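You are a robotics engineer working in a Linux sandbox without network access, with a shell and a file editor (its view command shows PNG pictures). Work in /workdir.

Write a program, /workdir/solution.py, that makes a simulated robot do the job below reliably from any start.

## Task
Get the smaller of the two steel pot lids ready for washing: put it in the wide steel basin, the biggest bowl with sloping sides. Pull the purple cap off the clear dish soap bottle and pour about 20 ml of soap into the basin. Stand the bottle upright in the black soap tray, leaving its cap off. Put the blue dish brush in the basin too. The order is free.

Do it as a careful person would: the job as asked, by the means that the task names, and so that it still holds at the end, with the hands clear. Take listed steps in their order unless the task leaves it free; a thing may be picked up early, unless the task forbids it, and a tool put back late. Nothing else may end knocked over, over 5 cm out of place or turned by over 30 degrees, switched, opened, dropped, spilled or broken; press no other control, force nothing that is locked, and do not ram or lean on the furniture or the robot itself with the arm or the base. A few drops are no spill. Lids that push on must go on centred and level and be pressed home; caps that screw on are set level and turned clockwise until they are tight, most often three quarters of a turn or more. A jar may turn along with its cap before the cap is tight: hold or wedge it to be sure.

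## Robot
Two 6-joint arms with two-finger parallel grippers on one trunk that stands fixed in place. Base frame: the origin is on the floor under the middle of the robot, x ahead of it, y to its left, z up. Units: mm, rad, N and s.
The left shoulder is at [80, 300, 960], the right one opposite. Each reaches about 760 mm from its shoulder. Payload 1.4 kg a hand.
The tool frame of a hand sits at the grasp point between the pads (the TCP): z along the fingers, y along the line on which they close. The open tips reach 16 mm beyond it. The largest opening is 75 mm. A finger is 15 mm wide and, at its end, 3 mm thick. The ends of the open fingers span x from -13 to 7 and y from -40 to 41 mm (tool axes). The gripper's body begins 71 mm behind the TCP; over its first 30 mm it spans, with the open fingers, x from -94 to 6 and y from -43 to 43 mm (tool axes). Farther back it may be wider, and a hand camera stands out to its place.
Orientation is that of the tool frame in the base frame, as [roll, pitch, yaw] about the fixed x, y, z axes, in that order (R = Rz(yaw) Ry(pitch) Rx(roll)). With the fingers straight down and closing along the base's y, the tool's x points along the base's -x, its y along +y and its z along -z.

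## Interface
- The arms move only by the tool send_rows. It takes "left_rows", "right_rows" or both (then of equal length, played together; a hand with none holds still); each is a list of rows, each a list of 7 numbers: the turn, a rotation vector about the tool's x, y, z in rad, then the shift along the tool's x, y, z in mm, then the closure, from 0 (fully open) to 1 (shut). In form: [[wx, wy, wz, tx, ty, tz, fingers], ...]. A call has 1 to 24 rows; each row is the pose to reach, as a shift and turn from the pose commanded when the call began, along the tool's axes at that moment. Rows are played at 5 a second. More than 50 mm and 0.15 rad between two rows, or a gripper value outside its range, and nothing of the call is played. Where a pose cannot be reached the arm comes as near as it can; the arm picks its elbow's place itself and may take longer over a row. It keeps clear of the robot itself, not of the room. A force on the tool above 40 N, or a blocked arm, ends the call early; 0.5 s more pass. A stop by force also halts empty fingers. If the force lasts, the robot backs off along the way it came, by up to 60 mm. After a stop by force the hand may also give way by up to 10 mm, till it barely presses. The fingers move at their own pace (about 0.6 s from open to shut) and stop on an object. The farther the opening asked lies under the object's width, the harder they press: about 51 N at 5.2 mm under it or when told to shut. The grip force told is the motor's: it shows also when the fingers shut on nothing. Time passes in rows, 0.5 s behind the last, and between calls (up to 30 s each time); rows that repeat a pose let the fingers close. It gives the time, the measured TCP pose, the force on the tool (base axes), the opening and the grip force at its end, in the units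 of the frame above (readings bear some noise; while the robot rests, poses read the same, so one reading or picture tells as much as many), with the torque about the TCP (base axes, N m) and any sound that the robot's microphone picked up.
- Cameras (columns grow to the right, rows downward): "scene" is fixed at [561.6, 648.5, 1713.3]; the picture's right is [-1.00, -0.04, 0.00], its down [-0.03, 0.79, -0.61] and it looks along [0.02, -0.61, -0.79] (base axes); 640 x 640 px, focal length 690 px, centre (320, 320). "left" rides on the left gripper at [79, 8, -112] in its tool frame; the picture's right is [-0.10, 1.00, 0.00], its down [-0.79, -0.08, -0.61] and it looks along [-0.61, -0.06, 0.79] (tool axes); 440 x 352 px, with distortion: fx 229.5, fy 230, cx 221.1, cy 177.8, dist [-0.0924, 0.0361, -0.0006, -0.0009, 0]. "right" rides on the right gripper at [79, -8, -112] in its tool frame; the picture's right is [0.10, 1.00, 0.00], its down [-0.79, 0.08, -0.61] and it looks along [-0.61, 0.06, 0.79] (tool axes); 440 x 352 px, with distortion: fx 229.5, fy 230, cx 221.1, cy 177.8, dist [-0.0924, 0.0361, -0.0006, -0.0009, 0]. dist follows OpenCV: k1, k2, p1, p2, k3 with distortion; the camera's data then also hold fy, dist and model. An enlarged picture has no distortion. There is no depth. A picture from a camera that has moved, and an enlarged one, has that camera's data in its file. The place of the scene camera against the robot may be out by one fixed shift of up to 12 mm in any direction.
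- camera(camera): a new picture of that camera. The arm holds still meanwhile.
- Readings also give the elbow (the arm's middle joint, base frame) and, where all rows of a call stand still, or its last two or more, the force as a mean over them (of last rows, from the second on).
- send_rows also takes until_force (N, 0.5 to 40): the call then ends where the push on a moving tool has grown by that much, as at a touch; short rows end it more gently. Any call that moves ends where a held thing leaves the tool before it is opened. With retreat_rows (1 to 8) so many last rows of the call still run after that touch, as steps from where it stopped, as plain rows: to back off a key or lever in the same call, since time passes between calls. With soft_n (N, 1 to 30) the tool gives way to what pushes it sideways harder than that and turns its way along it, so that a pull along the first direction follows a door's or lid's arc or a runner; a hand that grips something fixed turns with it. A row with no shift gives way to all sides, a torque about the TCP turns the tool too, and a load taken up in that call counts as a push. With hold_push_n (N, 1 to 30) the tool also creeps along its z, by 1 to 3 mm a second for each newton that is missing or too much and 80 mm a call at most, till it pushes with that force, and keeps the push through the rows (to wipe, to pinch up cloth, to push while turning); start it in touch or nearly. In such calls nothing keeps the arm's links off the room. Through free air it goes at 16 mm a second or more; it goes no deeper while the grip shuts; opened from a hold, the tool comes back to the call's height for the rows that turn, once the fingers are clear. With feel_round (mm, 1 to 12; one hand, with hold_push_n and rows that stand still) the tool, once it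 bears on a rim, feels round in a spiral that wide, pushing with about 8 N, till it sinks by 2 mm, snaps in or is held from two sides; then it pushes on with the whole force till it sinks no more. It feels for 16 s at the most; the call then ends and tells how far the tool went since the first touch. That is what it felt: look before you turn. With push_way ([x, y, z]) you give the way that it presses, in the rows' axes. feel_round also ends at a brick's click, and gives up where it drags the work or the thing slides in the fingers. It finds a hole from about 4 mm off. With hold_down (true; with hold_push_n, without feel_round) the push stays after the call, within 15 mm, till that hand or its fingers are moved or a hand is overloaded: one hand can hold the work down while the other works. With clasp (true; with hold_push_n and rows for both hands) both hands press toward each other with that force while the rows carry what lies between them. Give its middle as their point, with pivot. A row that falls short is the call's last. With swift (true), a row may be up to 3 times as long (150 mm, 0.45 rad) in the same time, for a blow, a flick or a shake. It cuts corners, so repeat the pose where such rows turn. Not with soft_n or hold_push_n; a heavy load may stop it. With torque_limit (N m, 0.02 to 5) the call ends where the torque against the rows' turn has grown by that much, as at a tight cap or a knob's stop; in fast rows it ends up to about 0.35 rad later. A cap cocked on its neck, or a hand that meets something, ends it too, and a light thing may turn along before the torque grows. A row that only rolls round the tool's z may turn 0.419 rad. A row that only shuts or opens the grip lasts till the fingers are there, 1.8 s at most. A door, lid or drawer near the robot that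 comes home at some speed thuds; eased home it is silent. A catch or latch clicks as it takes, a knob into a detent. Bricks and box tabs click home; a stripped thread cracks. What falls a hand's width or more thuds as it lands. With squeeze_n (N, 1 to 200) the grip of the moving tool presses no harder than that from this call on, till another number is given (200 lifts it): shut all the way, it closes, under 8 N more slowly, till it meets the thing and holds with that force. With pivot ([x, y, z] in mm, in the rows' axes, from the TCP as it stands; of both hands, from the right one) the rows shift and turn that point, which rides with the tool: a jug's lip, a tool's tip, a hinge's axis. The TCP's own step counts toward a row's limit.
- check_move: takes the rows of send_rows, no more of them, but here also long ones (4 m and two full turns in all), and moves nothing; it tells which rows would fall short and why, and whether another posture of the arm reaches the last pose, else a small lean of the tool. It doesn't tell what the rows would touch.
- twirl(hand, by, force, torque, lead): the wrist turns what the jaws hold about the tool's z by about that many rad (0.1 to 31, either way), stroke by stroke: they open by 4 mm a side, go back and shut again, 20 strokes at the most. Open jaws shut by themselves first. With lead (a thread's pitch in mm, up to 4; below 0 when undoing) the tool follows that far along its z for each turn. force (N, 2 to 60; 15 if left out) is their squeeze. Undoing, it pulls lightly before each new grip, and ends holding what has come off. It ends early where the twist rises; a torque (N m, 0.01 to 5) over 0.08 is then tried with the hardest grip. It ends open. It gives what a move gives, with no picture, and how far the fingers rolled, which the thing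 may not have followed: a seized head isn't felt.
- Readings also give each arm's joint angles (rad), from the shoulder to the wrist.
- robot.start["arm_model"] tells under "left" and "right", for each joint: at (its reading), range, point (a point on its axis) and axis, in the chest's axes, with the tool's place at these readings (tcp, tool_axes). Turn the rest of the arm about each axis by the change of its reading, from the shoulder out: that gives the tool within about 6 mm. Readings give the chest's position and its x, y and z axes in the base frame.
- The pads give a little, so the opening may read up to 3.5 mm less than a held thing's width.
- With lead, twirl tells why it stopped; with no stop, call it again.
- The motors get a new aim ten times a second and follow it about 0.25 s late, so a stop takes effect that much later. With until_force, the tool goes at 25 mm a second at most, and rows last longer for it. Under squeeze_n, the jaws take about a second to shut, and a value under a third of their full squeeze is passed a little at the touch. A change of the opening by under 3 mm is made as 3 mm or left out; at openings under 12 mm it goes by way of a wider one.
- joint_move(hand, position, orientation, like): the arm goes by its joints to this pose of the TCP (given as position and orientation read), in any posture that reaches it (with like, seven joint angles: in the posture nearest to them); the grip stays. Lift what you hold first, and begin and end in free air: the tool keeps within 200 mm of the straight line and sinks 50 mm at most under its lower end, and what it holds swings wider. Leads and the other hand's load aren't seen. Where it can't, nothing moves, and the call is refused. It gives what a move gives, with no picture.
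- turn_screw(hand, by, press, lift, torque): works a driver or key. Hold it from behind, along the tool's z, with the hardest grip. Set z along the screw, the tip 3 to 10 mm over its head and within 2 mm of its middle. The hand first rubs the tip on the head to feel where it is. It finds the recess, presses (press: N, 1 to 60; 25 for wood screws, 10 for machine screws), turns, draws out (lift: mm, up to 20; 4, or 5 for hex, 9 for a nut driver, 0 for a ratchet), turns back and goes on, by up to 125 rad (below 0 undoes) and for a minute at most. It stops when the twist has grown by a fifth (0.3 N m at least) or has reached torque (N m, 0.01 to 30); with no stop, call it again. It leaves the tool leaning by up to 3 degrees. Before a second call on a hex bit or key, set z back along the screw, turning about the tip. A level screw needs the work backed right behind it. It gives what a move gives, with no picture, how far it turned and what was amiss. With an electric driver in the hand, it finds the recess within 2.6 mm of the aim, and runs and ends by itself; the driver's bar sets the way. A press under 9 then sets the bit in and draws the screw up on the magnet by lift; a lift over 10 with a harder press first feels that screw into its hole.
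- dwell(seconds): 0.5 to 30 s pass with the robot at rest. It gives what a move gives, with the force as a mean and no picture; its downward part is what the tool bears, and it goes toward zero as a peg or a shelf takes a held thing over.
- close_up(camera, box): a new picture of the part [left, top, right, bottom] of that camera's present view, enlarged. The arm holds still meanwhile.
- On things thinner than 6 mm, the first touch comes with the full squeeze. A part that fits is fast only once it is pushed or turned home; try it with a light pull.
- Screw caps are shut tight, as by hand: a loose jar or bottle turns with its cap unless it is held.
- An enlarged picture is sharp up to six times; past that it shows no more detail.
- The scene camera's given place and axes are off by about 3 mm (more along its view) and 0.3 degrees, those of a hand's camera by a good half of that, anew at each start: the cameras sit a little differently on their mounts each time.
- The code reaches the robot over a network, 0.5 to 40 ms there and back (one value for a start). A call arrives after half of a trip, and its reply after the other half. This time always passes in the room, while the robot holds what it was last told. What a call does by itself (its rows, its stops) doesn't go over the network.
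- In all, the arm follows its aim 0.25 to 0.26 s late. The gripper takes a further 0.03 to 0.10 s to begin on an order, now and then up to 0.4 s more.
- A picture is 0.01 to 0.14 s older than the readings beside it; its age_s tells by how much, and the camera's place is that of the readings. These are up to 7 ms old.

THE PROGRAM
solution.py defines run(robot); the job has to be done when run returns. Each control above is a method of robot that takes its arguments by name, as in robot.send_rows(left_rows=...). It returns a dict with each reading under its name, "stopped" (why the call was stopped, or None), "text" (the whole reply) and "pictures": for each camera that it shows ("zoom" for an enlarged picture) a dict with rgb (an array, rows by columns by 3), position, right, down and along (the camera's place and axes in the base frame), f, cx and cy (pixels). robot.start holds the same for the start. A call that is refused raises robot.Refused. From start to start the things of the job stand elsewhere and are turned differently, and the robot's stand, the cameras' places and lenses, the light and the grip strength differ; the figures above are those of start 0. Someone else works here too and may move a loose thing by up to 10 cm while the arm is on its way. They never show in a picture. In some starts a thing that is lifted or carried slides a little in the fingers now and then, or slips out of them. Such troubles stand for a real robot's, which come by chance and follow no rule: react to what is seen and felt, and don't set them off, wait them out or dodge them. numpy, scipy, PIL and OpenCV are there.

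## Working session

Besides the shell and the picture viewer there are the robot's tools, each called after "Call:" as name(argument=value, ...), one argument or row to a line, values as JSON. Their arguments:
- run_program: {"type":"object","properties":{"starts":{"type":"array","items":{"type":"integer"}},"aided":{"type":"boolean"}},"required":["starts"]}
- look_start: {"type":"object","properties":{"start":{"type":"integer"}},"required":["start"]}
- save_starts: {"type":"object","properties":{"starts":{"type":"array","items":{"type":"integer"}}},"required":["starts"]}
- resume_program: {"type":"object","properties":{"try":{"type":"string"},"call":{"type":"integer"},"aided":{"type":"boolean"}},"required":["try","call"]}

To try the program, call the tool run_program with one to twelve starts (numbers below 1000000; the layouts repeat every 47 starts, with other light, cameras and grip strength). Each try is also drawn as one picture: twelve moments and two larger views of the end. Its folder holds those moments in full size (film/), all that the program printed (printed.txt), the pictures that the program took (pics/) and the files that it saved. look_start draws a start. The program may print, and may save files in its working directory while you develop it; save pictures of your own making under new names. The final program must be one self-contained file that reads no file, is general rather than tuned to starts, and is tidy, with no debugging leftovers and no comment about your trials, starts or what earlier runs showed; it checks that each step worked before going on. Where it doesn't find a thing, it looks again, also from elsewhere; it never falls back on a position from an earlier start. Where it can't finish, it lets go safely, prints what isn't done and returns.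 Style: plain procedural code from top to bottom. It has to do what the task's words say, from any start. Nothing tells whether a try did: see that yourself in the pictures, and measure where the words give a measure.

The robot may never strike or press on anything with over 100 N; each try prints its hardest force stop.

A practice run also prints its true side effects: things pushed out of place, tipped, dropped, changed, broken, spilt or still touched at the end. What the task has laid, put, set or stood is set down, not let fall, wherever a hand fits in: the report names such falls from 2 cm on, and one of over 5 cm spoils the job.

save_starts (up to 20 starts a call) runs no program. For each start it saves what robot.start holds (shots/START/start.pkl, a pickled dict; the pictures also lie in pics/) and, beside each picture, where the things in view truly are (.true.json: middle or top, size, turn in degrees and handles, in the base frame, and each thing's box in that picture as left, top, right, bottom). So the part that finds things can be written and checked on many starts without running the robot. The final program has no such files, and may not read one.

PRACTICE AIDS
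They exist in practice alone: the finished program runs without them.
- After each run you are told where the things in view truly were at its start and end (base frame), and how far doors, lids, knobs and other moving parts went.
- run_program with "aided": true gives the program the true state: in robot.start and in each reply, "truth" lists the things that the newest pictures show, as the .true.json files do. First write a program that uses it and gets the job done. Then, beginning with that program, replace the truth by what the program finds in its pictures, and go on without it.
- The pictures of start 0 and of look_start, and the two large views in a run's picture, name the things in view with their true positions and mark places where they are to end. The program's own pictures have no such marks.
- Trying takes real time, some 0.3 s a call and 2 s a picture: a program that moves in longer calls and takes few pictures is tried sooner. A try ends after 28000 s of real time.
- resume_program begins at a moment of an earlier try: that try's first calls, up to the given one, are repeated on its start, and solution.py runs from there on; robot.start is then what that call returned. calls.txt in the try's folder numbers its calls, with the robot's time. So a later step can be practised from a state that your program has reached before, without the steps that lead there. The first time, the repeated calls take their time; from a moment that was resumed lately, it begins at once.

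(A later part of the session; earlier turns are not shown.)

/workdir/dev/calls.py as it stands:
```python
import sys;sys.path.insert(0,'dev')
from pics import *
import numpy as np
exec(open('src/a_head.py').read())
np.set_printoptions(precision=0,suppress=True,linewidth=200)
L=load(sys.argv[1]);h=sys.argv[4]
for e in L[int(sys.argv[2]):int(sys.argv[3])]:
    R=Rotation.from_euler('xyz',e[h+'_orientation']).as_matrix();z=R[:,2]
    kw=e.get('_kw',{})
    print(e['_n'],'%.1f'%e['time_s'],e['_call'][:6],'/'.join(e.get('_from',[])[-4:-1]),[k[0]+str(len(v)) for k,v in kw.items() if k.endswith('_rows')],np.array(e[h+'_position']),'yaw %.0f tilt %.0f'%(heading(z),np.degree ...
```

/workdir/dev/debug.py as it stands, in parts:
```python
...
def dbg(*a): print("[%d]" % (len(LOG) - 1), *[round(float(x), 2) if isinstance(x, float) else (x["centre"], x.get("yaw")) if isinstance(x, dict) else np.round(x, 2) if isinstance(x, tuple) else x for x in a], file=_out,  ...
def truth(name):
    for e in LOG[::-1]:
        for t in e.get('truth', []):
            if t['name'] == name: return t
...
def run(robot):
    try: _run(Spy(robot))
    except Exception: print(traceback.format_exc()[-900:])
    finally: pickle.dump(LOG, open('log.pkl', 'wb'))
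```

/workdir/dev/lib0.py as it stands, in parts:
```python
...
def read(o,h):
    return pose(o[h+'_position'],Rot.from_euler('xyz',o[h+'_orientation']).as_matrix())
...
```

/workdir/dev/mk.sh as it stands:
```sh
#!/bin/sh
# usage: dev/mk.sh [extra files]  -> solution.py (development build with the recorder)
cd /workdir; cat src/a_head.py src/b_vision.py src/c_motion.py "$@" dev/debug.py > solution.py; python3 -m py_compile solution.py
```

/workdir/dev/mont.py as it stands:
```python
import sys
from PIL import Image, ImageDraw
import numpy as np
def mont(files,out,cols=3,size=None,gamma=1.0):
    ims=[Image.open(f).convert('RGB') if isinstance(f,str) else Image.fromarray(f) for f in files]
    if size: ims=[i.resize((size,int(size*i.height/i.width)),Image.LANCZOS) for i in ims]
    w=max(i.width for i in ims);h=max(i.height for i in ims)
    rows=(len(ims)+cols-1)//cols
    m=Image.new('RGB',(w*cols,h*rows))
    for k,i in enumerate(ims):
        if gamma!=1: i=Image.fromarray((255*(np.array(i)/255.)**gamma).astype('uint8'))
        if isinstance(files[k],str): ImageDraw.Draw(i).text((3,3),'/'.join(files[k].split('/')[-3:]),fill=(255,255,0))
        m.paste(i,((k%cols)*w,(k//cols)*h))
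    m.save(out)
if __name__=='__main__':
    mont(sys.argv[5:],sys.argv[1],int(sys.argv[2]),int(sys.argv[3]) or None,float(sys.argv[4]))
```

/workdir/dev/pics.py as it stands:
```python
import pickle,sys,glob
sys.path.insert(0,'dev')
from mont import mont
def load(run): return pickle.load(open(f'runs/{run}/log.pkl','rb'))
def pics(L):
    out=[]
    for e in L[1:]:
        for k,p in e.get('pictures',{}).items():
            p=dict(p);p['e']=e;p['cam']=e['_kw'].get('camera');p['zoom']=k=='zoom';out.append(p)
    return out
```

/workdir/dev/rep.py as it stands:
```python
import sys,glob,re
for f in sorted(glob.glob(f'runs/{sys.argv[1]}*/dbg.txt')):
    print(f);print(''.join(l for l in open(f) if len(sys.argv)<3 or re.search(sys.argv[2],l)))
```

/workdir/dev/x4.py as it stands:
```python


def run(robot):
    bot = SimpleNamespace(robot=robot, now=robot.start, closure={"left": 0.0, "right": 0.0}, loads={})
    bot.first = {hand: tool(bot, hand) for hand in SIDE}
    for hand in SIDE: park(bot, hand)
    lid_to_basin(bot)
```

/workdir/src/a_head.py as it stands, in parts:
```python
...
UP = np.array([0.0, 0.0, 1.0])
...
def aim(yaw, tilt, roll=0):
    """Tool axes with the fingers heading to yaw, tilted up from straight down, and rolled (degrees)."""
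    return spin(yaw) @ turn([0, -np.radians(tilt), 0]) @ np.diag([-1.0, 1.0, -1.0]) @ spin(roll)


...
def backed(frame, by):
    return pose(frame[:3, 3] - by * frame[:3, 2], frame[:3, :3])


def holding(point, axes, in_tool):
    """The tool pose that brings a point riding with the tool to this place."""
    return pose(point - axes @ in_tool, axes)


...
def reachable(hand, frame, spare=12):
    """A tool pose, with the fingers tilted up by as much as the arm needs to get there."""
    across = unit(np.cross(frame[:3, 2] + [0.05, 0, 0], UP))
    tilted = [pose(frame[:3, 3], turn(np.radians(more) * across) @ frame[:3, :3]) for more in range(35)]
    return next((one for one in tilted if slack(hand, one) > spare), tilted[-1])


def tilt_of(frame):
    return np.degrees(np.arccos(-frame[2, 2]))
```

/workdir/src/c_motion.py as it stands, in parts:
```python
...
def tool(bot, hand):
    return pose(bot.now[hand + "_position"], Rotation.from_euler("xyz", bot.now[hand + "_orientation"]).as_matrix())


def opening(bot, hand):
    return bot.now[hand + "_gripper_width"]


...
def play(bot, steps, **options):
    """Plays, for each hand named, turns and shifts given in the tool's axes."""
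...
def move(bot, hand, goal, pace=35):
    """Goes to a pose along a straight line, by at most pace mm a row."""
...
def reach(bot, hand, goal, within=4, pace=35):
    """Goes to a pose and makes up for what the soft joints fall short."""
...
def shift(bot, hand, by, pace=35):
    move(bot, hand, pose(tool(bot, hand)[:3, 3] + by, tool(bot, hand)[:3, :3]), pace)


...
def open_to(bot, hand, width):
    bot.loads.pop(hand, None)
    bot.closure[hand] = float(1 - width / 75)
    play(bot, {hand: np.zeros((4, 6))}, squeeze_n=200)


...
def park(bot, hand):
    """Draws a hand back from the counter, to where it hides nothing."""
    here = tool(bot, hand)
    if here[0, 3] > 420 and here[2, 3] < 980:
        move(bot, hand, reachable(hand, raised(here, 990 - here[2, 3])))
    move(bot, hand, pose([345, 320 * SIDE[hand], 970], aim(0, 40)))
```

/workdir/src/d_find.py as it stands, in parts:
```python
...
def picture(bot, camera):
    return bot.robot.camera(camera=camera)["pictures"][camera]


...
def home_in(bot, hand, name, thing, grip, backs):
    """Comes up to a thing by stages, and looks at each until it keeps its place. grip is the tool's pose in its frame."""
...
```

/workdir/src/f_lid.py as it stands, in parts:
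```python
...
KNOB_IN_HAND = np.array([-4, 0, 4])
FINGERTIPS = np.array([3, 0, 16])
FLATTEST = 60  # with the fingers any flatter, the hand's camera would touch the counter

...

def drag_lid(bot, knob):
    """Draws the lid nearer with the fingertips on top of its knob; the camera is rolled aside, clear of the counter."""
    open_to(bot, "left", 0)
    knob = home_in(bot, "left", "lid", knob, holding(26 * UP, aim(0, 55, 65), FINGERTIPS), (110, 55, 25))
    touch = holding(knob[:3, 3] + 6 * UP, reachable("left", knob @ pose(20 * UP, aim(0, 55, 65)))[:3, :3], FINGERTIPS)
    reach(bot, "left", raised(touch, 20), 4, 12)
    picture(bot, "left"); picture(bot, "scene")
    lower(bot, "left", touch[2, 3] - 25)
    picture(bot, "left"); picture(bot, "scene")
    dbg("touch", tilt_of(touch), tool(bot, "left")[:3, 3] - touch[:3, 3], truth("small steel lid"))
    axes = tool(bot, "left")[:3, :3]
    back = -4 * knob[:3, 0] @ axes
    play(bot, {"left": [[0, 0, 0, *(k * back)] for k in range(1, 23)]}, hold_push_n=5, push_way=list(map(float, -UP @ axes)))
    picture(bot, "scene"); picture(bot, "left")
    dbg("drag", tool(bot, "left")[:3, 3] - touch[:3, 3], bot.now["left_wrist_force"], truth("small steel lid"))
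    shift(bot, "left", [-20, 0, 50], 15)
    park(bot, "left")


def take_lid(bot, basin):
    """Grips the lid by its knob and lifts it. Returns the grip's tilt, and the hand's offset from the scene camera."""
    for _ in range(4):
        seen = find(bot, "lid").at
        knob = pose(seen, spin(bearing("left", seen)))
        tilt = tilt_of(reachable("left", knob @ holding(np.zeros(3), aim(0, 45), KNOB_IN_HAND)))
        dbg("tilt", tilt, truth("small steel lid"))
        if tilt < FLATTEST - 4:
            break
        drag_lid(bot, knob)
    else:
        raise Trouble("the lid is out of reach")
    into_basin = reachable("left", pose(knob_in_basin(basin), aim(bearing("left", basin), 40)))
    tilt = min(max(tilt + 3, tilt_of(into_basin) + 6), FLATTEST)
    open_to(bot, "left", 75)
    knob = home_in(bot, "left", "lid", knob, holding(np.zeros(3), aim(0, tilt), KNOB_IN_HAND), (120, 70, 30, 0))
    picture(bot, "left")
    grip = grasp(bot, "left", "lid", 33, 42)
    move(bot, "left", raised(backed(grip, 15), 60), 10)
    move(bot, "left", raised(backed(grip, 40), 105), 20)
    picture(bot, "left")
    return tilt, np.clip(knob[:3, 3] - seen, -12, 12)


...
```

```bash
cd /workdir; python3 dev/rep.py 023 '.' | cut -c1-200; python3 dev/calls.py 023_start13 4 100 left | cut -c1-170
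```

```text
runs/023_start13/dbg.txt
[3] find basin [740.  58. 951.] 0 0.88
[4] find lid [809.6 330.6 908. ] 0 0.7967155
[4] tilt 77.0 ([810.0, 334.0, 887.0], -105.0)
[7] sight lid [794.5 336.5 897.7] [-15.1   5.9 -10.3] 0 0.56
[10] sight lid [817.9 334.7 887.8] [23.4 -1.8 -9.8] 0 0.56
[13] sight lid [822.8 332.  888.9] [ 4.8 -2.6  1.1] 0 0.52
[16] sight lid [827.5 332.  888.4] [ 4.7 -0.1 -0.5] 0 0.52
[24] lower 35.61 [3.6 3.8 0.5 0.4]
[26] touch 89.0 [ 2.8 -1.3 10.6] ([811.0, 334.0, 887.0], -105.0)
[29] drag [-73.7 -17.3  11.3] [8.5, 0.2, 4.7] ([795.0, 334.0, 887.0], -105.0)
[33] find lid [794.4 330.6 908. ] 0 0.77562475
[33] tilt 70.0 ([795.0, 334.0, 887.0], -105.0)
[36] sight lid [799.5 332.7 884.8] [  5.    2.1 -23.2] 0 0.6
[38] sight lid [802.3 331.6 884.3] [ 2.8 -1.1 -0.4] 0 0.57
[40] sight lid [802.1 334.5 885.9] [-0.2  2.8  1.6] 0 0.57
[43] sight lid [812.4 333.2 889.7] [10.3 -1.3  3.8] 0 0.51
[45] sight lid [808.8 333.5 890.2] [-3.6  0.3  0.4] 0 0.55
[53] lower 31.14 [7.2 4.6 0.9 0.5]
[55] touch 76.0 [2.8 0.6 6.1] ([795.0, 334.0, 887.0], -105.0)
[58] drag [-73.3  -1.6 -23.9] [6.9, 1.4, 3.7] ([794.0, 334.0, 887.0], -105.0)
[62] find lid [794.  330.7 908. ] 0 0.7813812
[62] tilt 70.0 ([794.0, 334.0, 887.0], -105.0)
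[65] sight lid [800.7 330.9 884.1] [  6.7   0.2 -23.9] 0 0.58
[67] sight lid [804.5 330.4 884.3] [ 3.8 -0.5  0.1] 0 0.54
[69] sight lid [777.2 339.3 882.8] [-27.3   8.8  -1.5] 0 0.57
[73] sight lid [805.  333.5 886.7] [27.8 -5.8  3.9] 0 0.53
[76] sight lid [805.  330.6 888.8] [ 0.  -2.9  2.1] 0 0.53
[80] short left 10.4
[81] sight lid [794.6 336.8 895.9] [-10.4   6.2   7. ] 0 0.49
[83] sight lid [807.5 333.9 890.9] [12.9 -2.9 -5. ] 0 0.53
[86] sight lid [808.7 334.4 890.1] [ 1.2  0.5 -0.8] 0 0.54
[96] lower 30.81 [0.9 6.7 4.8 0.6 0.6]
[98] touch 76.0 [4.5 0.3 5.8] ([797.0, 334.0, 887.0], -105.0)

runs/023_start43/dbg.txt
[3] find basin [692. 114. 951.] 0 0.87
[4] find lid [782.2 381.7 908. ] 0 0.74571484
[4] tilt 67.0 ([780.0, 374.0, 887.0], 159.0)
[7] sight lid [784.6 371.6 879.4] [  2.4 -10.1 -28.6] 0 0.63
[9] sight lid [786.3 371.1 880.1] [ 1.8 -0.5  0.7] 0 0.58
[11] sight lid [790.5 371.6 883.8] [4.2 0.5 3.7] 0 0.57
[15] sight lid [798.7 372.9 887.5] [8.1 1.2 3.7] 0 0.54
[24] lower 30.17 [1.3 7.  3.1 1.1 0.6]
[26] touch 72.0 [6.1 0.7 5.2] ([781.0, 374.0, 887.0], 159.0)
[29] drag [-68.5 -10.1 -29.4] [7.3, 1.0, 3.0] ([770.0, 372.0, 887.0], 159.0)
[33] find lid [772.4 379.9 908. ] 0 0.7382792
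[33] tilt 64.0 ([770.0, 372.0, 887.0], 159.0)
[36] sight lid [775.6 370.3 878.9] [  3.2  -9.6 -29.1] 0 0.62
[38] sight lid [775.8 369.2 880.9] [ 0.2 -1.1  2. ] 0 0.61
[40] sight lid [780.9 369.9 883.7] [5.1 0.6 2.8] 0 0.57
[44] sight lid [785.2 371.3 887. ] [4.3 1.4 3.3] 0 0.54
[48] short left 5.4
[55] lower 31.42 [-0.4 -0.5  7.6  1.   0.5]
[57] touch 66.0 [3.6 1.7 6.4] ([771.0, 372.0, 887.0], 159.0)
[60] drag [-69.9  -3.4 -32.9] [5.4, 0.9, 1.4] ([744.0, 371.0, 887.0], 160.0)
[64] find lid [742.2 378.1 908. ] 0 0.7327156
[64] tilt 56.0 ([740.0, 370.0, 887.0], 160.0)
[67] sight lid [730.3 369.1 884.2] [-11.9  -8.9 -23.8] 0 0.64
[69] sight lid [735.7 365.6 882.5] [ 5.3 -3.6 -1.7] 0 0.62
[71] sight lid [740.4 365.8 885.6] [4.7 0.2 3.1] 0 0.58
[73] sight lid [744.8 366.4 888.3] [4.5 0.6 2.7] 0 0.76
[75] sight lid [749.1 367.7 891. ] [4.2 1.3 2.7] 0 0.78
[77] sight lid [749.3 368.2 891.6] [0.2 0.5 0.6] 0 0.75
[79] grasp lid 40.4
[86] check basin [0. 0. 0.] 0.74
[86] hover 0.0 ([670.0, 107.0, 1014.0], 137.0) ([690.0, 110.0, 905.0], -180.0)
[94] lower 30.9 [0.1 7.5 5.3 9.2 3.2 2.2 0.9]
[96] down ([690.0, 103.0, 903.0], 137.0) 4 ([691.0, 109.0, 905.0], -180.0)
[100] left ([689.0, 105.0, 895.0], 137.0) 4 ([691.0, 109.0, 905.0], -180.0)

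4 3.8 camera lid_to_basin/take_lid/find [] [346. 319. 970.] yaw 0 tilt 40 w 74.9 g 0.0 F [ 0. -1. -1.] 
5 6.2 send_r take_lid/drag_lid/open_to ['l4'] [346. 319. 970.] yaw 0 tilt 40 w 0.0 g 39.0 F [1. 0. 0.] 
6 8.9 send_r home_in/reach/move ['l11'] [ 706.  326. 1016.] yaw 3 tilt 56 w 0.0 g 39.2 F [-12.   1.  -3.] 
7 8.9 close_ drag_lid/home_in/sight [] [ 706.  326. 1016.] yaw 3 tilt 56 w 0.0 g 39.2 F [-12.   1.  -3.] 
8 10.2 send_r home_in/reach/move ['l3'] [734. 327. 960.] yaw 2 tilt 54 w 0.0 g 39.2 F [-7.  0. -0.] 
9 10.9 send_r home_in/reach/move ['l1'] [739. 333. 966.] yaw 2 tilt 55 w 0.0 g 39.3 F [-10.  -1.  -1.] 
10 10.9 close_ drag_lid/home_in/sight [] [739. 333. 966.] yaw 2 tilt 55 w 0.0 g 39.3 F [-10.  -1.  -1.] 
11 12.0 send_r home_in/reach/move ['l2'] [761. 330. 947.] yaw 2 tilt 56 w 0.0 g 39.5 F [14. -1.  0.] 
12 12.7 send_r home_in/reach/move ['l1'] [762. 331. 956.] yaw 3 tilt 58 w 0.0 g 38.9 F [7. 1. 1.] 
13 12.7 close_ drag_lid/home_in/sight [] [762. 331. 956.] yaw 3 tilt 58 w 0.0 g 38.9 F [7. 1. 1.] 
14 14.0 send_r home_in/reach/move ['l3'] [788. 329. 952.] yaw 2 tilt 65 w 0.0 g 39.2 F [-4.  0.  1.] 
15 14.8 send_r home_in/reach/move ['l1'] [791. 330. 942.] yaw 3 tilt 65 w 0.0 g 39.1 F [ 6. -1.  1.] 
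16 14.8 close_ drag_lid/home_in/sight [] [791. 330. 942.] yaw 3 tilt 65 w 0.0 g 39.1 F [ 6. -1.  1.] 
17 17.9 send_r drag_lid/reach/move ['l11'] [810. 327. 910.] yaw 2 tilt 88 w 0.0 g 38.9 F [-2. -0.  1.] 
18 18.6 send_r drag_lid/reach/move ['l1'] [812. 327. 915.] yaw 2 tilt 89 w 0.0 g 39.5 F [-8.  1.  3.] 
19 18.6 camera lid_to_basin/take_lid/drag_lid [] [812. 327. 915.] yaw 2 tilt 89 w 0.0 g 39.5 F [-8.  1.  3.] 
20 18.6 camera lid_to_basin/take_lid/drag_lid [] [812. 327. 915.] yaw 2 tilt 89 w 0.0 g 39.5 F [-8.  1.  3.] 
21 19.8 send_r lower/shift/move ['l3'] [812. 327. 911.] yaw 2 tilt 90 w 0.0 g 39.4 F [-5. -0.  3.] 
22 20.9 send_r lower/shift/move ['l3'] [813. 327. 908.] yaw 2 tilt 90 w 0.0 g 39.1 F [-4. -0.  2.] 
23 22.0 send_r lower/shift/move ['l3'] [814. 327. 907.] yaw 2 tilt 91 w 0.0 g 39.5 F [-7.  0.  3.] 
24 23.1 send_r lower/shift/move ['l3'] [814. 327. 907.] yaw 2 tilt 92 w 0.0 g 39.3 F [-9.  1.  3.] 
25 23.1 camera lid_to_basin/take_lid/drag_lid [] [814. 327. 907.] yaw 2 tilt 92 w 0.0 g 39.3 F [-9.  1.  3.] 
26 23.1 camera lid_to_basin/take_lid/drag_lid [] [814. 327. 907.] yaw 2 tilt 92 w 0.0 g 39.3 F [-9.  1.  3.] 
27 28.1 send_r lid_to_basin/take_lid/drag_lid ['l22'] [738. 311. 907.] yaw -2 tilt 102 w 0.0 g 39.4 F [8. 0. 5.] 
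28 28.1 camera lid_to_basin/take_lid/drag_lid [] [738. 311. 907.] yaw -2 tilt 102 w 0.0 g 39.4 F [8. 0. 5.] 
29 28.1 camera lid_to_basin/take_lid/drag_lid [] [738. 311. 907.] yaw -2 tilt 102 w 0.0 g 39.4 F [8. 0. 5.] 
30 29.4 send_r drag_lid/shift/move ['l4'] [717. 321. 888.] yaw 1 tilt 92 w 0.0 g 38.8 F [ 5. -0. -2.] 
31 30.6 send_r drag_lid/park/move ['l3'] [717. 326. 965.] yaw 2 tilt 89 w 0.0 g 39.2 F [ 1. -1. -4.] 
32 33.5 send_r drag_lid/park/move ['l12'] [349. 320. 976.] yaw 0 tilt 41 w 0.0 g 38.8 F [ 4. -0.  2.] 
33 33.5 camera lid_to_basin/take_lid/find [] [349. 320. 976.] yaw 0 tilt 41 w 0.0 g 38.8 F [ 4. -0.  2.] 
34 35.2 send_r take_lid/drag_lid/open_to ['l4'] [349. 320. 976.] yaw 0 tilt 41 w 0.0 g 39.5 F [ 3. -0.  1.] 
35 37.9 send_r home_in/reach/move ['l11'] [ 688.  326. 1009.] yaw 2 tilt 55 w 0.0 g 39.3 F [-9.  0. -3.] 
36 37.9 close_ drag_lid/home_in/sight [] [ 688.  326. 1009.] yaw 2 tilt 55 w 0.0 g 39.3 F [-9.  0. -3.] 
37 38.8 send_r home_in/reach/move ['l1'] [698. 325. 988.] yaw 2 tilt 55 w 0.0 g 39.1 F [-5. -0.  1.] 
38 38.8 close_ drag_lid/home_in/sight [] [698. 325. 988.] yaw 2 tilt 55 w 0.0 g 39.1 F [-5. -0.  1.] 
39 40.1 send_r home_in/reach/move ['l3'] [746. 325. 954.] yaw 2 tilt 55 w 0.0 g 39.4 F [-8.  1.  0.] 
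40 40.1 close_ drag_lid/home_in/sight [] [746. 325. 954.] yaw 2 tilt 55 w 0.0 g 39.4 F [-8.  1.  0.] 
41 41.2 send_r home_in/reach/move ['l2'] [764. 328. 917.] yaw 2 tilt 55 w 0.0 g 39.0 F [-4. -0.  0.] 
42 42.1 send_r home_in/reach/move ['l2'] [772. 331. 935.] yaw 2 tilt 59 w 0.0 g 39.4 F [ 9. -0.  0.] 
43 42.1 close_ drag_lid/home_in/sight [] [772. 331. 935.] yaw 2 tilt 59 w 0.0 g 39.4 F [ 9. -0.  0.] 
44 43.2 send_r home_in/reach/move ['l2'] [779. 330. 943.] yaw 2 tilt 62 w 0.0 g 39.0 F [-4. -1. -0.] 
45 43.2 close_ drag_lid/home_in/sight [] [779. 330. 943.] yaw 2 tilt 62 w 0.0 g 39.0 F [-4. -1. -0.] 
46 45.3 send_r drag_lid/reach/move ['l7'] [796. 332. 942.] yaw 2 tilt 78 w 0.0 g 39.3 F [ 7. -0.  1.] 
47 46.2 send_r drag_lid/reach/move ['l2'] [794. 330. 921.] yaw 3 tilt 76 w 0.0 g 39.3 F [0. 0. 2.] 
48 46.2 camera lid_to_basin/take_lid/drag_lid [] [794. 330. 921.] yaw 3 tilt 76 w 0.0 g 39.3 F [0. 0. 2.] 
49 46.2 camera lid_to_basin/take_lid/drag_lid [] [794. 330. 921.] yaw 3 tilt 76 w 0.0 g 39.3 F [0. 0. 2.] 
50 47.4 send_r lower/shift/move ['l3'] [793. 330. 913.] yaw 3 tilt 76 w 0.0 g 38.8 F [0. 1. 2.] 
51 48.5 send_r lower/shift/move ['l3'] [794. 330. 909.] yaw 3 tilt 76 w 0.0 g 39.5 F [ 5. -0.  1.] 
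52 49.6 send_r lower/shift/move ['l3'] [795. 330. 908.] yaw 3 tilt 77 w 0.0 g 39.0 F [-0.  0.  4.] 
53 50.8 send_r lower/shift/move ['l3'] [796. 331. 907.] yaw 2 tilt 78 w 0.0 g 38.9 F [-3.  1.  3.] 
54 50.8 camera lid_to_basin/take_lid/drag_lid [] [796. 331. 907.] yaw 2 tilt 78 w 0.0 g 38.9 F [-3.  1.  3.] 
55 50.8 camera lid_to_basin/take_lid/drag_lid [] [796. 331. 907.] yaw 2 tilt 78 w 0.0 g 38.9 F [-3.  1.  3.] 
56 55.7 send_r lid_to_basin/take_lid/drag_lid ['l22'] [720. 328. 877.] yaw 2 tilt 85 w 0.0 g 38.9 F [7. 1. 4.] 
57 55.7 camera lid_to_basin/take_lid/drag_lid [] [720. 328. 877.] yaw 2 tilt 85 w 0.0 g 38.9 F [7. 1. 4.] 
58 55.7 camera lid_to_basin/take_lid/drag_lid [] [720. 328. 877.] yaw 2 tilt 85 w 0.0 g 38.9 F [7. 1. 4.] 
59 57.1 send_r drag_lid/shift/move ['l4'] [692. 328. 868.] yaw 2 tilt 76 w 0.0 g 39.1 F [ 6.  0. -3.] 
60 58.4 send_r drag_lid/park/move ['l4'] [691. 328. 981.] yaw 2 tilt 74 w 0.0 g 39.1 F [-3.  0. -3.] 
61 61.2 send_r drag_lid/park/move ['l11'] [350. 317. 979.] yaw -0 tilt 41 w 0.0 g 39.0 F [ 2. -1.  1.] 
62 61.2 camera lid_to_basin/take_lid/find [] [350. 317. 979.] yaw -0 tilt 41 w 0.0 g 39.0 F [ 2. -1.  1.] 
63 63.1 send_r take_lid/drag_lid/open_to ['l4'] [349. 318. 979.] yaw 0 tilt 41 w 0.0 g 39.1 F [ 3. -1.  1.] 
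64 65.8 send_r home_in/reach/move ['l11'] [ 684.  327. 1006.] yaw 3 tilt 55 w 0.0 g 39.2 F [-12.   1.  -3.] 
65 65.8 close_ drag_lid/home_in/sight [] [ 684.  327. 1006.] yaw 3 tilt 55 w 0.0 g 39.2 F [-12.   1.  -3.] 
66 66.7 send_r home_in/reach/move ['l1'] [696. 325. 979.] yaw 3 tilt 54 w 0.0 g 38.8 F [-2. -1.  0.] 
67 66.7 close_ drag_lid/home_in/sight [] [696. 325. 979.] yaw 3 tilt 54 w 0.0 g 38.8 F [-2. -1.  0.] 
68 68.0 send_r home_in/reach/move ['l3'] [750. 322. 956.] yaw 2 tilt 56 w 0.0 g 39.1 F [-9.  0. -1.] 
69 68.0 close_ drag_lid/home_in/sight [] [750. 322. 956.] yaw 2 tilt 56 w 0.0 g 39.1 F [-9.  0. -1.] 
70 69.2 send_r home_in/reach/move ['l2'] [718. 331. 927.] yaw 2 tilt 53 w 0.0 g 39.9 F [ 8. -2. -2.] 
71 70.2 send_r home_in/reach/move ['l2'] [724. 335. 958.] yaw 2 tilt 56 w 0.0 g 39.3 F [12. -2.  0.] 
72 70.9 send_r home_in/reach/move ['l1'] [721. 335. 955.] yaw 2 tilt 56 w 0.0 g 39.0 F [10. -0.  1.] 
73 70.9 close_ drag_lid/home_in/sight [] [721. 335. 955.] yaw 2 tilt 56 w 0.0 g 39.0 F [10. -0.  1.] 
74 72.0 send_r home_in/reach/move ['l2'] [746. 333. 968.] yaw 3 tilt 56 w 0.0 g 40.0 F [-12.   2.  -1.] 
75 72.7 send_r home_in/reach/move ['l1'] [748. 327. 956.] yaw 2 tilt 55 w 0.0 g 38.7 F [6. 1. 1.] 
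76 72.7 close_ drag_lid/home_in/sight [] [748. 327. 956.] yaw 2 tilt 55 w 0.0 g 38.7 F [6. 1. 1.] 
77 73.8 send_r home_in/reach/move ['l2'] [768. 326. 933.] yaw 2 tilt 57 w 0.0 g 39.2 F [-12.   1.  -0.] 
78 74.5 send_r home_in/reach/move ['l1'] [776. 326. 946.] yaw 2 tilt 60 w 0.0 g 39.5 F [2. 0. 2.] 
79 75.3 send_r home_in/reach/move ['l1'] [772. 327. 929.] yaw 2 tilt 58 w 0.0 g 39.1 F [-8.  0. -1.] 
80 76.1 send_r home_in/reach/move ['l1'] [772. 327. 929.] yaw 3 tilt 58 w 0.0 g 38.8 F [ 0. -0. -1.] 
81 76.1 close_ drag_lid/home_in/sight [] [772. 327. 929.] yaw 3 tilt 58 w 0.0 g 38.8 F [ 0. -0. -1.] 
82 77.2 send_r home_in/reach/move ['l2'] [763. 330. 946.] yaw 3 tilt 57 w 0.0 g 39.1 F [12. -0. -1.] 
83 77.2 close_ drag_lid/home_in/sight [] [763. 330. 946.] yaw 3 tilt 57 w 0.0 g 39.1 F [12. -0. -1.] 
84 78.1 send_r home_in/reach/move ['l1'] [772. 329. 956.] yaw 2 tilt 61 w 0.0 g 39.2 F [-14.   0.  -2.] 
85 78.8 send_r home_in/reach/move ['l1'] [775. 329. 945.] yaw 2 tilt 60 w 0.0 g 39.1 F [-8. -0.  1.] 
86 78.8 close_ drag_lid/home_in/sight [] [775. 329. 945.] yaw 2 tilt 60 w 0.0 g 39.1 F [-8. -0.  1.] 
87 81.0 send_r drag_lid/reach/move ['l7'] [791. 332. 915.] yaw 2 tilt 75 w 0.0 g 39.2 F [-12.  -0.   2.] 
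88 81.8 send_r drag_lid/reach/move ['l1'] [797. 332. 928.] yaw 2 tilt 77 w 0.0 g 39.0 F [ 1. -1.  1.] 
89 82.6 send_r drag_lid/reach/move ['l1'] [794. 331. 921.] yaw 3 tilt 76 w 0.0 g 39.4 F [-11.   0.   2.] 
90 82.6 camera lid_to_basin/take_lid/drag_lid [] [794. 331. 921.] yaw 3 tilt 76 w 0.0 g 39.4 F [-11.   0.   2.] 
91 82.6 camera lid_to_basin/take_lid/drag_lid [] [794. 331. 921.] yaw 3 tilt 76 w 0.0 g 39.4 F [-11.   0.   2.] 
92 83.8 send_r lower/shift/move ['l3'] [795. 332. 920.] yaw 3 tilt 76 w 0.0 g 39.4 F [-1.  1.  2.] 
93 84.9 send_r lower/shift/move ['l3'] [795. 331. 913.] yaw 3 tilt 76 w 0.0 g 38.7 F [ 4. -0.  1.] 
94 86.1 send_r lower/shift/move ['l3'] [795. 331. 908.] yaw 3 tilt 77 w 0.0 g 39.0 F [-6. -1.  3.] 
95 87.2 send_r lower/shift/move ['l3'] [797. 331. 908.] yaw 2 tilt 78 w 0.0 g 39.3 F [-6.  0.  2.] 
96 88.3 send_r lower/shift/move ['l3'] [798. 331. 907.] yaw 2 tilt 79 w 0.0 g 39.0 F [-4.  1.  2.] 
97 88.3 camera lid_to_basin/take_lid/drag_lid [] [798. 331. 907.] yaw 2 tilt 79 w 0.0 g 39.0 F [-4.  1.  2.] 
98 88.3 camera lid_to_basin/take_lid/drag_lid [] [798. 331. 907.] yaw 2 tilt 79 w 0.0 g 39.0 F [-4.  1.  2.] 
99 93.8 send_r lid_to_basin/take_lid/drag_lid ['l22'] [726. 330. 911.] yaw 2 tilt 92 w 0.0 g 39.1 F [ 1.  0. -0.] stopped in row 22 (left hand): the arm was blocked (hand
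```

```bash
cd /workdir; python3 - <<'E'
import sys;sys.path.insert(0,'dev')
from pics import *
ims=[]
for r,ns in (('023_start13',(25,54,97)),('023_start43',(25,56))):
    L=load(r)
    for n in ns:
        ims.append(L[n]['pictures']['left']['rgb'])
    
L=load('023_start13'); ims.append(L[45]['pictures']['zoom']['rgb'])
mont(ims,'view/a.png',3,440,0.7)
E
```

```text
(no output)
```

View /workdir/view/a.png

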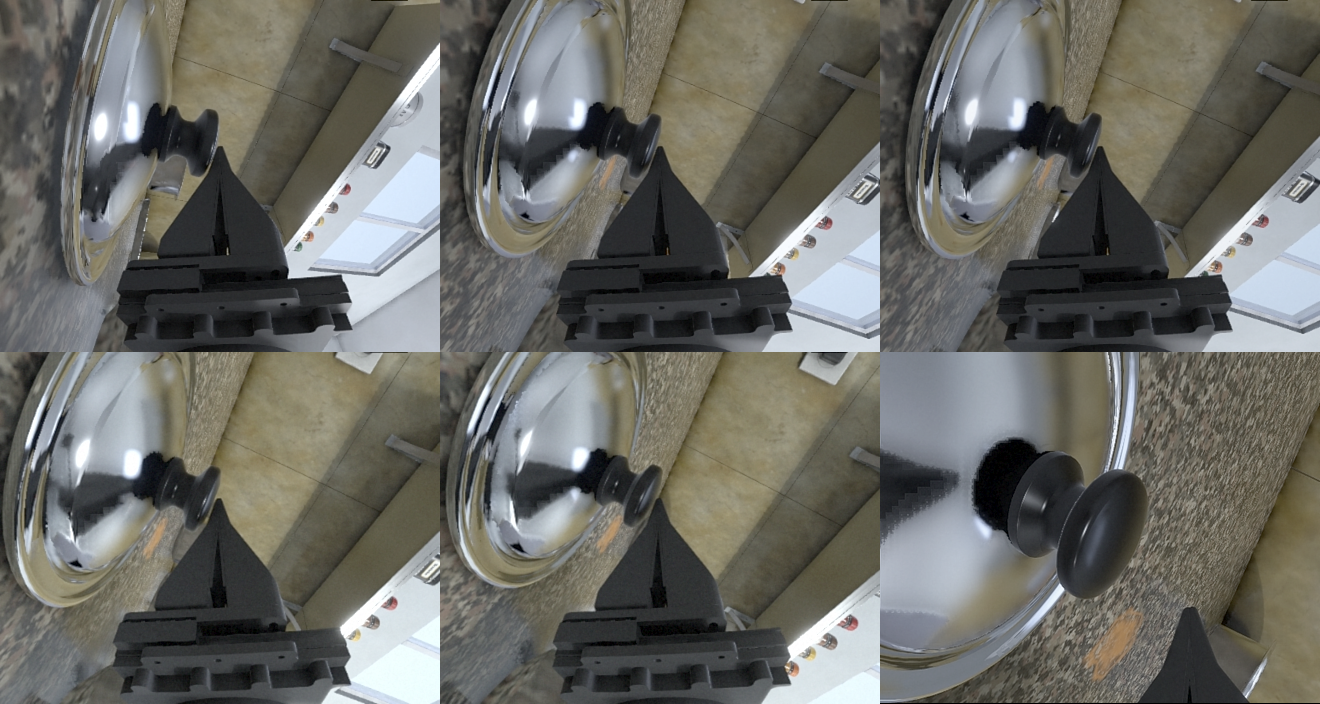

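```bash
cd /workdir; python3 - <<'E'
s=open('src/f_lid.py').read()
a=s.index('def drag_lid'); b=s.index('def take_lid')
s=s[:a]+'''def drag_lid(bot, knob):
    """Draws the lid nearer, pinching the knob's edge from above and below; so the camera is aside, clear of the counter."""
    grip = holding(3 * UP, aim(0, 77, 90), np.array([-3, 0, 23]))
    open_to(bot, "left", 38)
    knob = home_in(bot, "left", "lid", knob, grip, (110, 60, 28))
    reach(bot, "left", reachable("left", knob @ grip, 3), 5, 5)
    picture(bot, "left"); picture(bot, "scene")
    bot.closure["left"] = 1.0
    play(bot, {"left": np.zeros((7, 6))}, squeeze_n=10)
    picture(bot, "left")
    dbg("pinch", opening(bot, "left"), tilt_of(tool(bot, "left")), tool(bot, "left")[:3, 3] - (knob @ grip)[:3, 3], truth("small steel lid"))
    shift(bot, "left", -80 * knob[:3, 0], 6)
    picture(bot, "scene"); picture(bot, "left")
    dbg("drag", opening(bot, "left"), tool(bot, "left")[:3, 3] - (knob @ grip)[:3, 3], truth("small steel lid"), truth("small steel lid")["tilt"])
    open_to(bot, "left", 38)
    move(bot, "left", backed(tool(bot, "left"), 50), 12)
    park(bot, "left")


'''+s[b:]
s=s.replace('FINGERTIPS = np.array([3, 0, 16])\n','')
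open('src/f_lid.py','w').write(s)
E
dev/mk.sh src/d_find.py src/f_lid.py src/g_brush.py dev/x4.py; sed -i 's/print(traceback.format_exc()\[-900:\])/print("FAILED", [f.name for f in traceback.extract_tb(__import__("sys").exc_info()[2])][2:], repr(__import__("sys").exc_info()[1]))/' dev/debug.py; dev/mk.sh src/d_find.py src/f_lid.py src/g_brush.py dev/x4.py
```

```text
(no output)
```

Call:
run_program(
  starts=[13,43,12],
  aided=true,
)

```text
start 13: the program ran to its end; ended at 71 s after 65 calls; force stops 0; side effects: none; picture: runs/024_start13/film.png
truly, at the start (base frame, mm): small steel lid middle [810.0, 334.0, 887.0], turned -105.0 degrees; steel basin middle [740.0, 60.0, 905.0], turned -180.0 degrees; dish soap bottle middle [700.0, -120.0, 942.0], turned 180.0 degrees; black soap tray top [720.0, -320.0, 863.0], turned 180.0 degrees; dish brush middle [720.0, -180.0, 880.0], turned -180.0 degrees; soap tray middle [725.0, -319.0, 877.0], turned 180.0 degrees; scouring pad middle [746.0, -329.0, 870.0]; bottle cap middle [700.0, -120.0, 1015.0], turned 180.0 degrees
truly, at the end (base frame, mm): small steel lid middle [738.0, 63.0, 895.0], turned -128.0 degrees; steel basin middle [740.0, 60.0, 905.0], turned -180.0 degrees; dish soap bottle middle [700.0, -120.0, 942.0], turned 180.0 degrees; black soap tray top [720.0, -320.0, 863.0], turned 180.0 degrees; dish brush middle [720.0, -180.0, 880.0], turned -180.0 degrees; soap tray middle [725.0, -319.0, 877.0], turned 180.0 degrees; bottle cap middle [700.0, -120.0, 1015.0], turned 180.0 degrees; scouring pad middle [746.0, -329.0, 870.0]
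truly, parts that move: right low cupboard door turns from 0 (shut) to 108 (open) degrees: 0 at the start, 0 to 0 on the way, 0 at the end; kettle switch turns from 0 (shut) to 14 (open) degrees: 0 at the start, 0 to 0 on the way, 0 at the end; top drawer slides from 0 (shut) to 515 (open) mm: -0 at the start, -0 to -0 on the way, -0 at the end

start 43: the program ran to its end; ended at 109 s after 92 calls; force stops 0; side effects: none; picture: runs/024_start43/film.png
truly, at the start (base frame, mm): small steel lid middle [780.0, 374.0, 887.0], turned 159.0 degrees; steel basin middle [690.0, 110.0, 905.0], turned -180.0 degrees; dish soap bottle middle [720.0, -70.0, 942.0], turned -178.0 degrees; black soap tray top [670.0, -270.0, 863.0], turned 180.0 degrees; dish brush middle [670.0, -130.0, 880.0], turned -180.0 degrees; soap tray middle [675.0, -269.0, 877.0], turned 180.0 degrees; scouring pad middle [696.0, -279.0, 870.0]; bottle cap middle [720.0, -70.0, 1015.0], turned -178.0 degrees
truly, at the end (base frame, mm): small steel lid middle [811.0, 377.0, 887.0], turned 160.0 degrees; steel basin middle [690.0, 110.0, 905.0], turned -180.0 degrees; dish soap bottle middle [720.0, -70.0, 942.0], turned -178.0 degrees; black soap tray top [670.0, -270.0, 863.0], turned 180.0 degrees; dish brush middle [670.0, -130.0, 880.0], turned -180.0 degrees; soap tray middle [675.0, -269.0, 877.0], turned 180.0 degrees; scouring pad middle [696.0, -279.0, 870.0]
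truly, parts that move: kettle switch turns from 0 (shut) to 14 (open) degrees: 0 at the start, 0 to 0 on the way, 0 at the end; right low cupboard door turns from 0 (shut) to 108 (open) degrees: 0 at the start, 0 to 0 on the way, 0 at the end
FAILED ['lid_to_basin', 'take_lid'] Trouble('the lid is out of reach')

start 12: the program ran to its end; ended at 22 s after 23 calls; force stops 1, the hardest at 40 N; side effects: basin was pushed out of place; small lid is still touched; picture: runs/024_start12/film.png
truly, at the start (base frame, mm): small steel lid middle [793.0, 391.0, 887.0], turned 6.0 degrees; steel basin middle [690.0, 160.0, 905.0], turned -180.0 degrees; dish soap bottle middle [657.0, -16.0, 942.0], turned 175.0 degrees; black soap tray top [670.0, -220.0, 863.0], turned 180.0 degrees; dish brush middle [670.0, -80.0, 880.0], turned -180.0 degrees; soap tray middle [675.0, -219.0, 877.0], turned 180.0 degrees; scouring pad middle [696.0, -229.0, 870.0]; bottle cap middle [657.0, -16.0, 1015.0], turned 175.0 degrees
truly, at the end (base frame, mm): small steel lid middle [876.0, 335.0, 887.0], turned 5.0 degrees; steel basin middle [740.0, 90.0, 905.0], turned 162.0 degrees; dish soap bottle middle [654.0, -37.0, 943.0], turned 172.0 degrees; black soap tray top [670.0, -220.0, 863.0], turned 180.0 degrees; dish brush middle [670.0, -80.0, 880.0], turned -180.0 degrees; lentil bowl middle [900.0, 625.0, 880.0], turned 180.0 degrees; teaspoon middle [895.0, 25.0, 867.0], turned 174.0 degrees; soap tray middle [675.0, -219.0, 877.0], turned 180.0 degrees; teaspoon middle [900.0, -20.0, 867.0], turned -170.0 degrees; small steel pot middle [1145.0, 150.0, 902.0], turned 180.0 degrees; scouring pad middle [696.0, -229.0, 870.0]; bottle cap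 middle [650.0, -56.0, 1014.0], turned 172.0 degrees; kitchen scale tare button middle [614.0, 725.0, 879.0], slid to -0.0 (shut 0.0, open 2.0)
truly, parts that move: kitchen scale tare button slides from 0 (shut) to 2 (open) mm: -0 at the start, -0 to -0 on the way, -0 at the end
  [23] STOP stopped in row 7 (left hand): the force on the tool passed its limit at 40 N (the readings are from after the stop); the commanded pose is now the measured one
FAILED ['lid_to_basin', 'take_lid', 'drag_lid', 'reach', 'move', 'play'] Trouble('stopped in row 7 (left hand): the force on the tool passed its limit at 40 N (the readings are from after the stop); the commanded pose is now the measured one')
```

```bash
cd /workdir; python3 dev/rep.py 024 '.' | cut -c1-200
```

```text
runs/024_start12/dbg.txt
[3] find basin [686. 158. 951.] 0 0.86
[4] find lid [788.1 387.4 908. ] 0 0.81643856
[4] tilt 70.0 ([793.0, 391.0, 887.0], 6.0)
[7] sight lid [814.  369.  929.2] [ 25.9 -18.4  21.2] 0 0.66
[9] sight lid [857.5 334.9 931.7] [ 43.5 -34.1   2.5] 0 0.64
[11] sight lid [857.1 333.7 927.7] [-0.4 -1.2 -4. ] 0 0.59
[14] sight lid [880.9 334.6 919.3] [23.8  0.9 -8.4] 0 0.57
[17] sight lid [872.1 336.8 924.6] [-8.8  2.2  5.4] 0 0.62
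[21] short left 5.37
[22] sight lid [879.8 333.2 923.6] [ 7.7 -3.6 -1. ] 0 0.61

runs/024_start13/dbg.txt
[3] find basin [740.  58. 951.] 0 0.88
[4] find lid [809.6 330.6 908. ] 0 0.79667753
[4] tilt 77.0 ([810.0, 334.0, 887.0], -105.0)
[7] sight lid [813.6 337.4 884.5] [  4.1   6.8 -23.5] 0 0.55
[9] sight lid [779.6 350.3 888. ] [-34.   12.9   3.5] 0 0.61
[11] sight lid [740.1 365.7 887.7] [-39.5  15.3  -0.3] 0 0.58
[13] sight lid [742.2 365.  884.3] [ 2.2 -0.7 -3.4] 0 0.59
[16] sight lid [740.1 366.5 886.8] [-2.2  1.5  2.6] 0 0.57
[18] sight lid [738.4 368.1 889.2] [-1.7  1.6  2.4] 0 0.57
[23] pinch 0.0 77.1 [ 1.   1.3 -0.9] ([743.0, 362.0, 887.0], -104.0)
[26] drag 0.0 [-78.6  -2.1 -13.7] ([743.0, 362.0, 887.0], -104.0) 0
[31] find lid [743.7 358.3 908. ] 0 0.7768732
[31] tilt 55.0 ([743.0, 362.0, 887.0], -104.0)
[34] sight lid [733.5 357.1 889.5] [-10.2  -1.1 -18.5] 0 0.63
[36] sight lid [745.3 358.8 889.6] [11.8  1.6  0.2] 0 0.61
[40] sight lid [749.  362.  892.5] [3.7 3.2 2.9] 0 0.72
[43] sight lid [752.9 363.8 896. ] [4.  1.8 3.6] 0 0.67
[45] sight lid [749.3 364.  896.1] [-3.6  0.2  0.1] 0 0.73
[47] grasp lid 40.6
[54] check basin [2. 0. 0.] 0.65
[54] hover 10.0 ([718.0, 71.0, 1015.0], -128.0) ([740.0, 60.0, 905.0], -180.0)
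[59] lower 42.37 [0.7 4.9 1.8 1.9]
[61] down ([733.0, 65.0, 909.0], -128.0) 7 ([740.0, 60.0, 905.0], -180.0)
[65] left ([738.0, 63.0, 895.0], -128.0) 4 ([740.0, 60.0, 905.0], -180.0)

runs/024_start43/dbg.txt
[3] find basin [692. 114. 951.] 0 0.87
[4] find lid [782.2 381.7 908. ] 0 0.7457209
[4] tilt 67.0 ([780.0, 374.0, 887.0], 159.0)
[7] sight lid [780.8 377.6 878.3] [ -1.4  -4.2 -29.7] 0 0.57
[9] sight lid [781.3 374.6 878.9] [ 0.5 -3.   0.6] 0 0.61
[11] sight lid [782.3 374.8 881. ] [1.1 0.2 2.1] 0 0.61
[13] sight lid [785.9 377.2 883.3] [3.6 2.4 2.3] 0 0.56
[18] pinch 0.0 76.7 [ 1.  -2.2  1.2] ([787.0, 374.0, 887.0], 159.0)
[21] drag 0.0 [-77.7  -8.3 -14.4] ([787.0, 374.0, 887.0], 159.0) 0
[26] find lid [789.7 381.9 908. ] 0 0.7385758
[26] tilt 70.0 ([787.0, 374.0, 887.0], 159.0)
[29] sight lid [788.4 377.6 878.3] [ -1.2  -4.3 -29.7] 0 0.56
[31] sight lid [788.3 375.3 879.3] [-0.1 -2.4  1. ] 0 0.61
[33] sight lid [788.3 378.3 882.4] [-0.1  3.   3.1] 0 0.6
[35] sight lid [792.3 378.5 883.3] [4.  0.2 0.9] 0 0.58
[40] pinch 0.0 77.1 [0.9 0.4 0.2] ([797.0, 376.0, 887.0], 161.0)
[43] drag 0.0 [-79.4  -5.8 -14.8] ([797.0, 376.0, 887.0], 161.0) 0
[48] find lid [799.2 383.1 908. ] 0 0.7734146
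[48] tilt 74.0 ([797.0, 376.0, 887.0], 161.0)
[51] sight lid [797.  379.  878.5] [ -2.2  -4.1 -29.5] 0 0.56
[53] sight lid [797.6 379.3 878.4] [ 0.6  0.2 -0.1] 0 0.6
[55] sight lid [799.1 379.6 882. ] [1.5 0.3 3.6] 0 0.59
[57] sight lid [801.9 380.  883.5] [2.8 0.4 1.5] 0 0.57
[62] pinch 0.0 77.5 [1.  0.8 1.9] ([804.0, 377.0, 887.0], 160.0)
[65] drag 0.0 [-79.6  -5.3 -14.7] ([804.0, 377.0, 887.0], 160.0) 0
[70] find lid [806.6 384.  908. ] 0 0.78578883
[70] tilt 77.0 ([804.0, 377.0, 887.0], 160.0)
[74] sight lid [803.5 380.6 879.3] [ -3.1  -3.4 -28.7] 0 0.55
[76] sight lid [804.5 378.3 879.2] [ 0.9 -2.3 -0.1] 0 0.6
[78] sight lid [808.2 380.5 880.7] [3.8 2.2 1.5] 0 0.52
[80] sight lid [809.4 381.3 883.9] [1.1 0.8 3.2] 0 0.57
[85] pinch 0.0 77.38 [ 3.3 -0.6  1.5] ([811.0, 377.0, 887.0], 160.0)
[88] drag 0.0 [-76.9  -6.6 -15.4] ([811.0, 377.0, 887.0], 160.0) 0
```

```bash
cd /workdir; python3 - <<'E'
import sys;sys.path.insert(0,'dev')
from pics import *
ims=[]
for r in ('024_start13','024_start43'):
    L=load(r)
    P=[p for p in pics(L) if p['cam']=='left' and not p['zoom'] and 'drag_lid' in p['e']['_from']]
    ims+= [p['rgb'][60:260,100:340] for p in P[:3]]
mont(ims,'view/a.png',3,440,0.7)
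E
```

```text
(no output)
```

View /workdir/view/a.png

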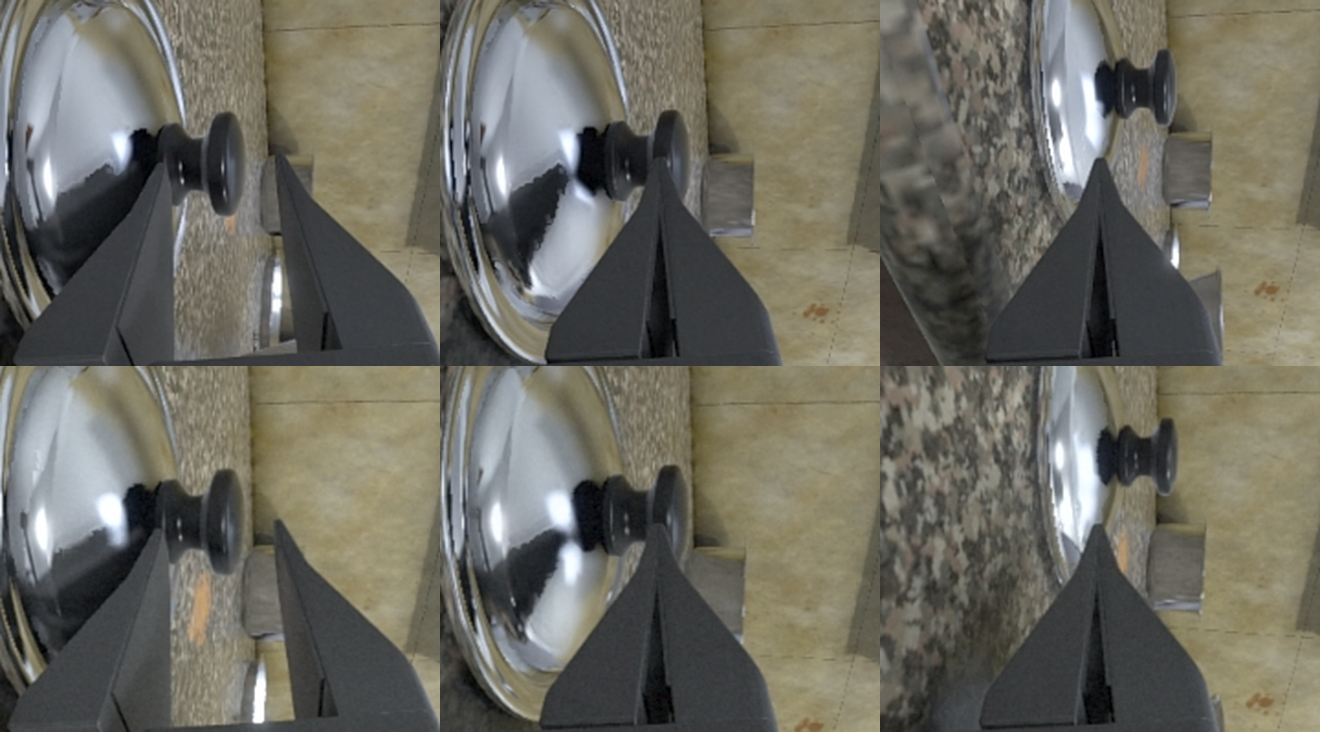

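```bash
cd /workdir; python3 - <<'E'
import sys;sys.path.insert(0,'dev')
from pics import *
ims=[]
for r in ('022_start13','022_start43'):
    L=load(r)
    P=[p for p in pics(L) if p['cam']=='left' and not p['zoom'] and 'drag_lid' in p['e']['_from']]
    ims+= [p['rgb'][60:260,100:340] for p in P[1:4:2]]
L=load('024_start43')
P=[p for p in pics(L) if p['cam']=='left' and not p['zoom'] and 'drag_lid' in p['e']['_from']]
ims+=[P[2]['rgb'][20:220,60:300]]
L=load('023_start13')
ims+=[L[25]['pictures']['left']['rgb'][100:300,0:240]]
mont(ims,'view/a.png',3,440,0.7)
E
python3 dev/calls.py 022_start43 22 36 left | cut -c1-150
```

```text
22 20.3 camera lid_to_basin/take_lid/drag_lid [] [703. 364. 885.] yaw 6 tilt 48 w 0.0 g 46.3 F [1. 0. 2.] 
23 21.5 send_r lower/shift/move ['l3'] [704. 364. 877.] yaw 6 tilt 48 w 0.0 g 46.4 F [-6.  1.  2.] 
24 22.6 send_r lower/shift/move ['l3'] [705. 364. 870.] yaw 6 tilt 48 w 0.0 g 45.6 F [-7.  0.  2.] 
25 23.7 send_r lower/shift/move ['l3'] [706. 364. 866.] yaw 6 tilt 48 w 0.0 g 45.8 F [0. 0. 2.] 
26 24.9 send_r lower/shift/move ['l3'] [708. 364. 866.] yaw 6 tilt 49 w 0.0 g 46.1 F [2. 0. 1.] 
27 26.0 send_r lower/shift/move ['l3'] [711. 364. 865.] yaw 6 tilt 50 w 0.0 g 45.4 F [1. 1. 5.] 
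28 26.0 camera lid_to_basin/take_lid/drag_lid [] [711. 364. 865.] yaw 6 tilt 50 w 0.0 g 45.4 F [1. 1. 5.] 
29 26.0 camera lid_to_basin/take_lid/drag_lid [] [711. 364. 865.] yaw 6 tilt 50 w 0.0 g 45.4 F [1. 1. 5.] 
30 29.0 send_r lid_to_basin/take_lid/drag_lid ['l12'] [689. 362. 861.] yaw 6 tilt 58 w 0.0 g 46.1 F [7. 1. 4.] 
31 29.0 camera lid_to_basin/take_lid/drag_lid [] [689. 362. 861.] yaw 6 tilt 58 w 0.0 g 46.1 F [7. 1. 4.] 
32 32.0 send_r lid_to_basin/take_lid/drag_lid ['l12'] [647. 357. 853.] yaw 5 tilt 61 w 0.0 g 45.8 F [8. 2. 4.] 
33 32.0 camera lid_to_basin/take_lid/drag_lid [] [647. 357. 853.] yaw 5 tilt 61 w 0.0 g 45.8 F [8. 2. 4.] 
34 33.1 send_r drag_lid/shift/move ['l3'] [626. 356. 859.] yaw 6 tilt 49 w 0.0 g 45.9 F [ 1.  1. -3.] 
35 34.5 send_r drag_lid/park/move ['l4'] [621. 355. 978.] yaw 6 tilt 46 w 0.0 g 46.3 F [-5.  1. -3.] 
```

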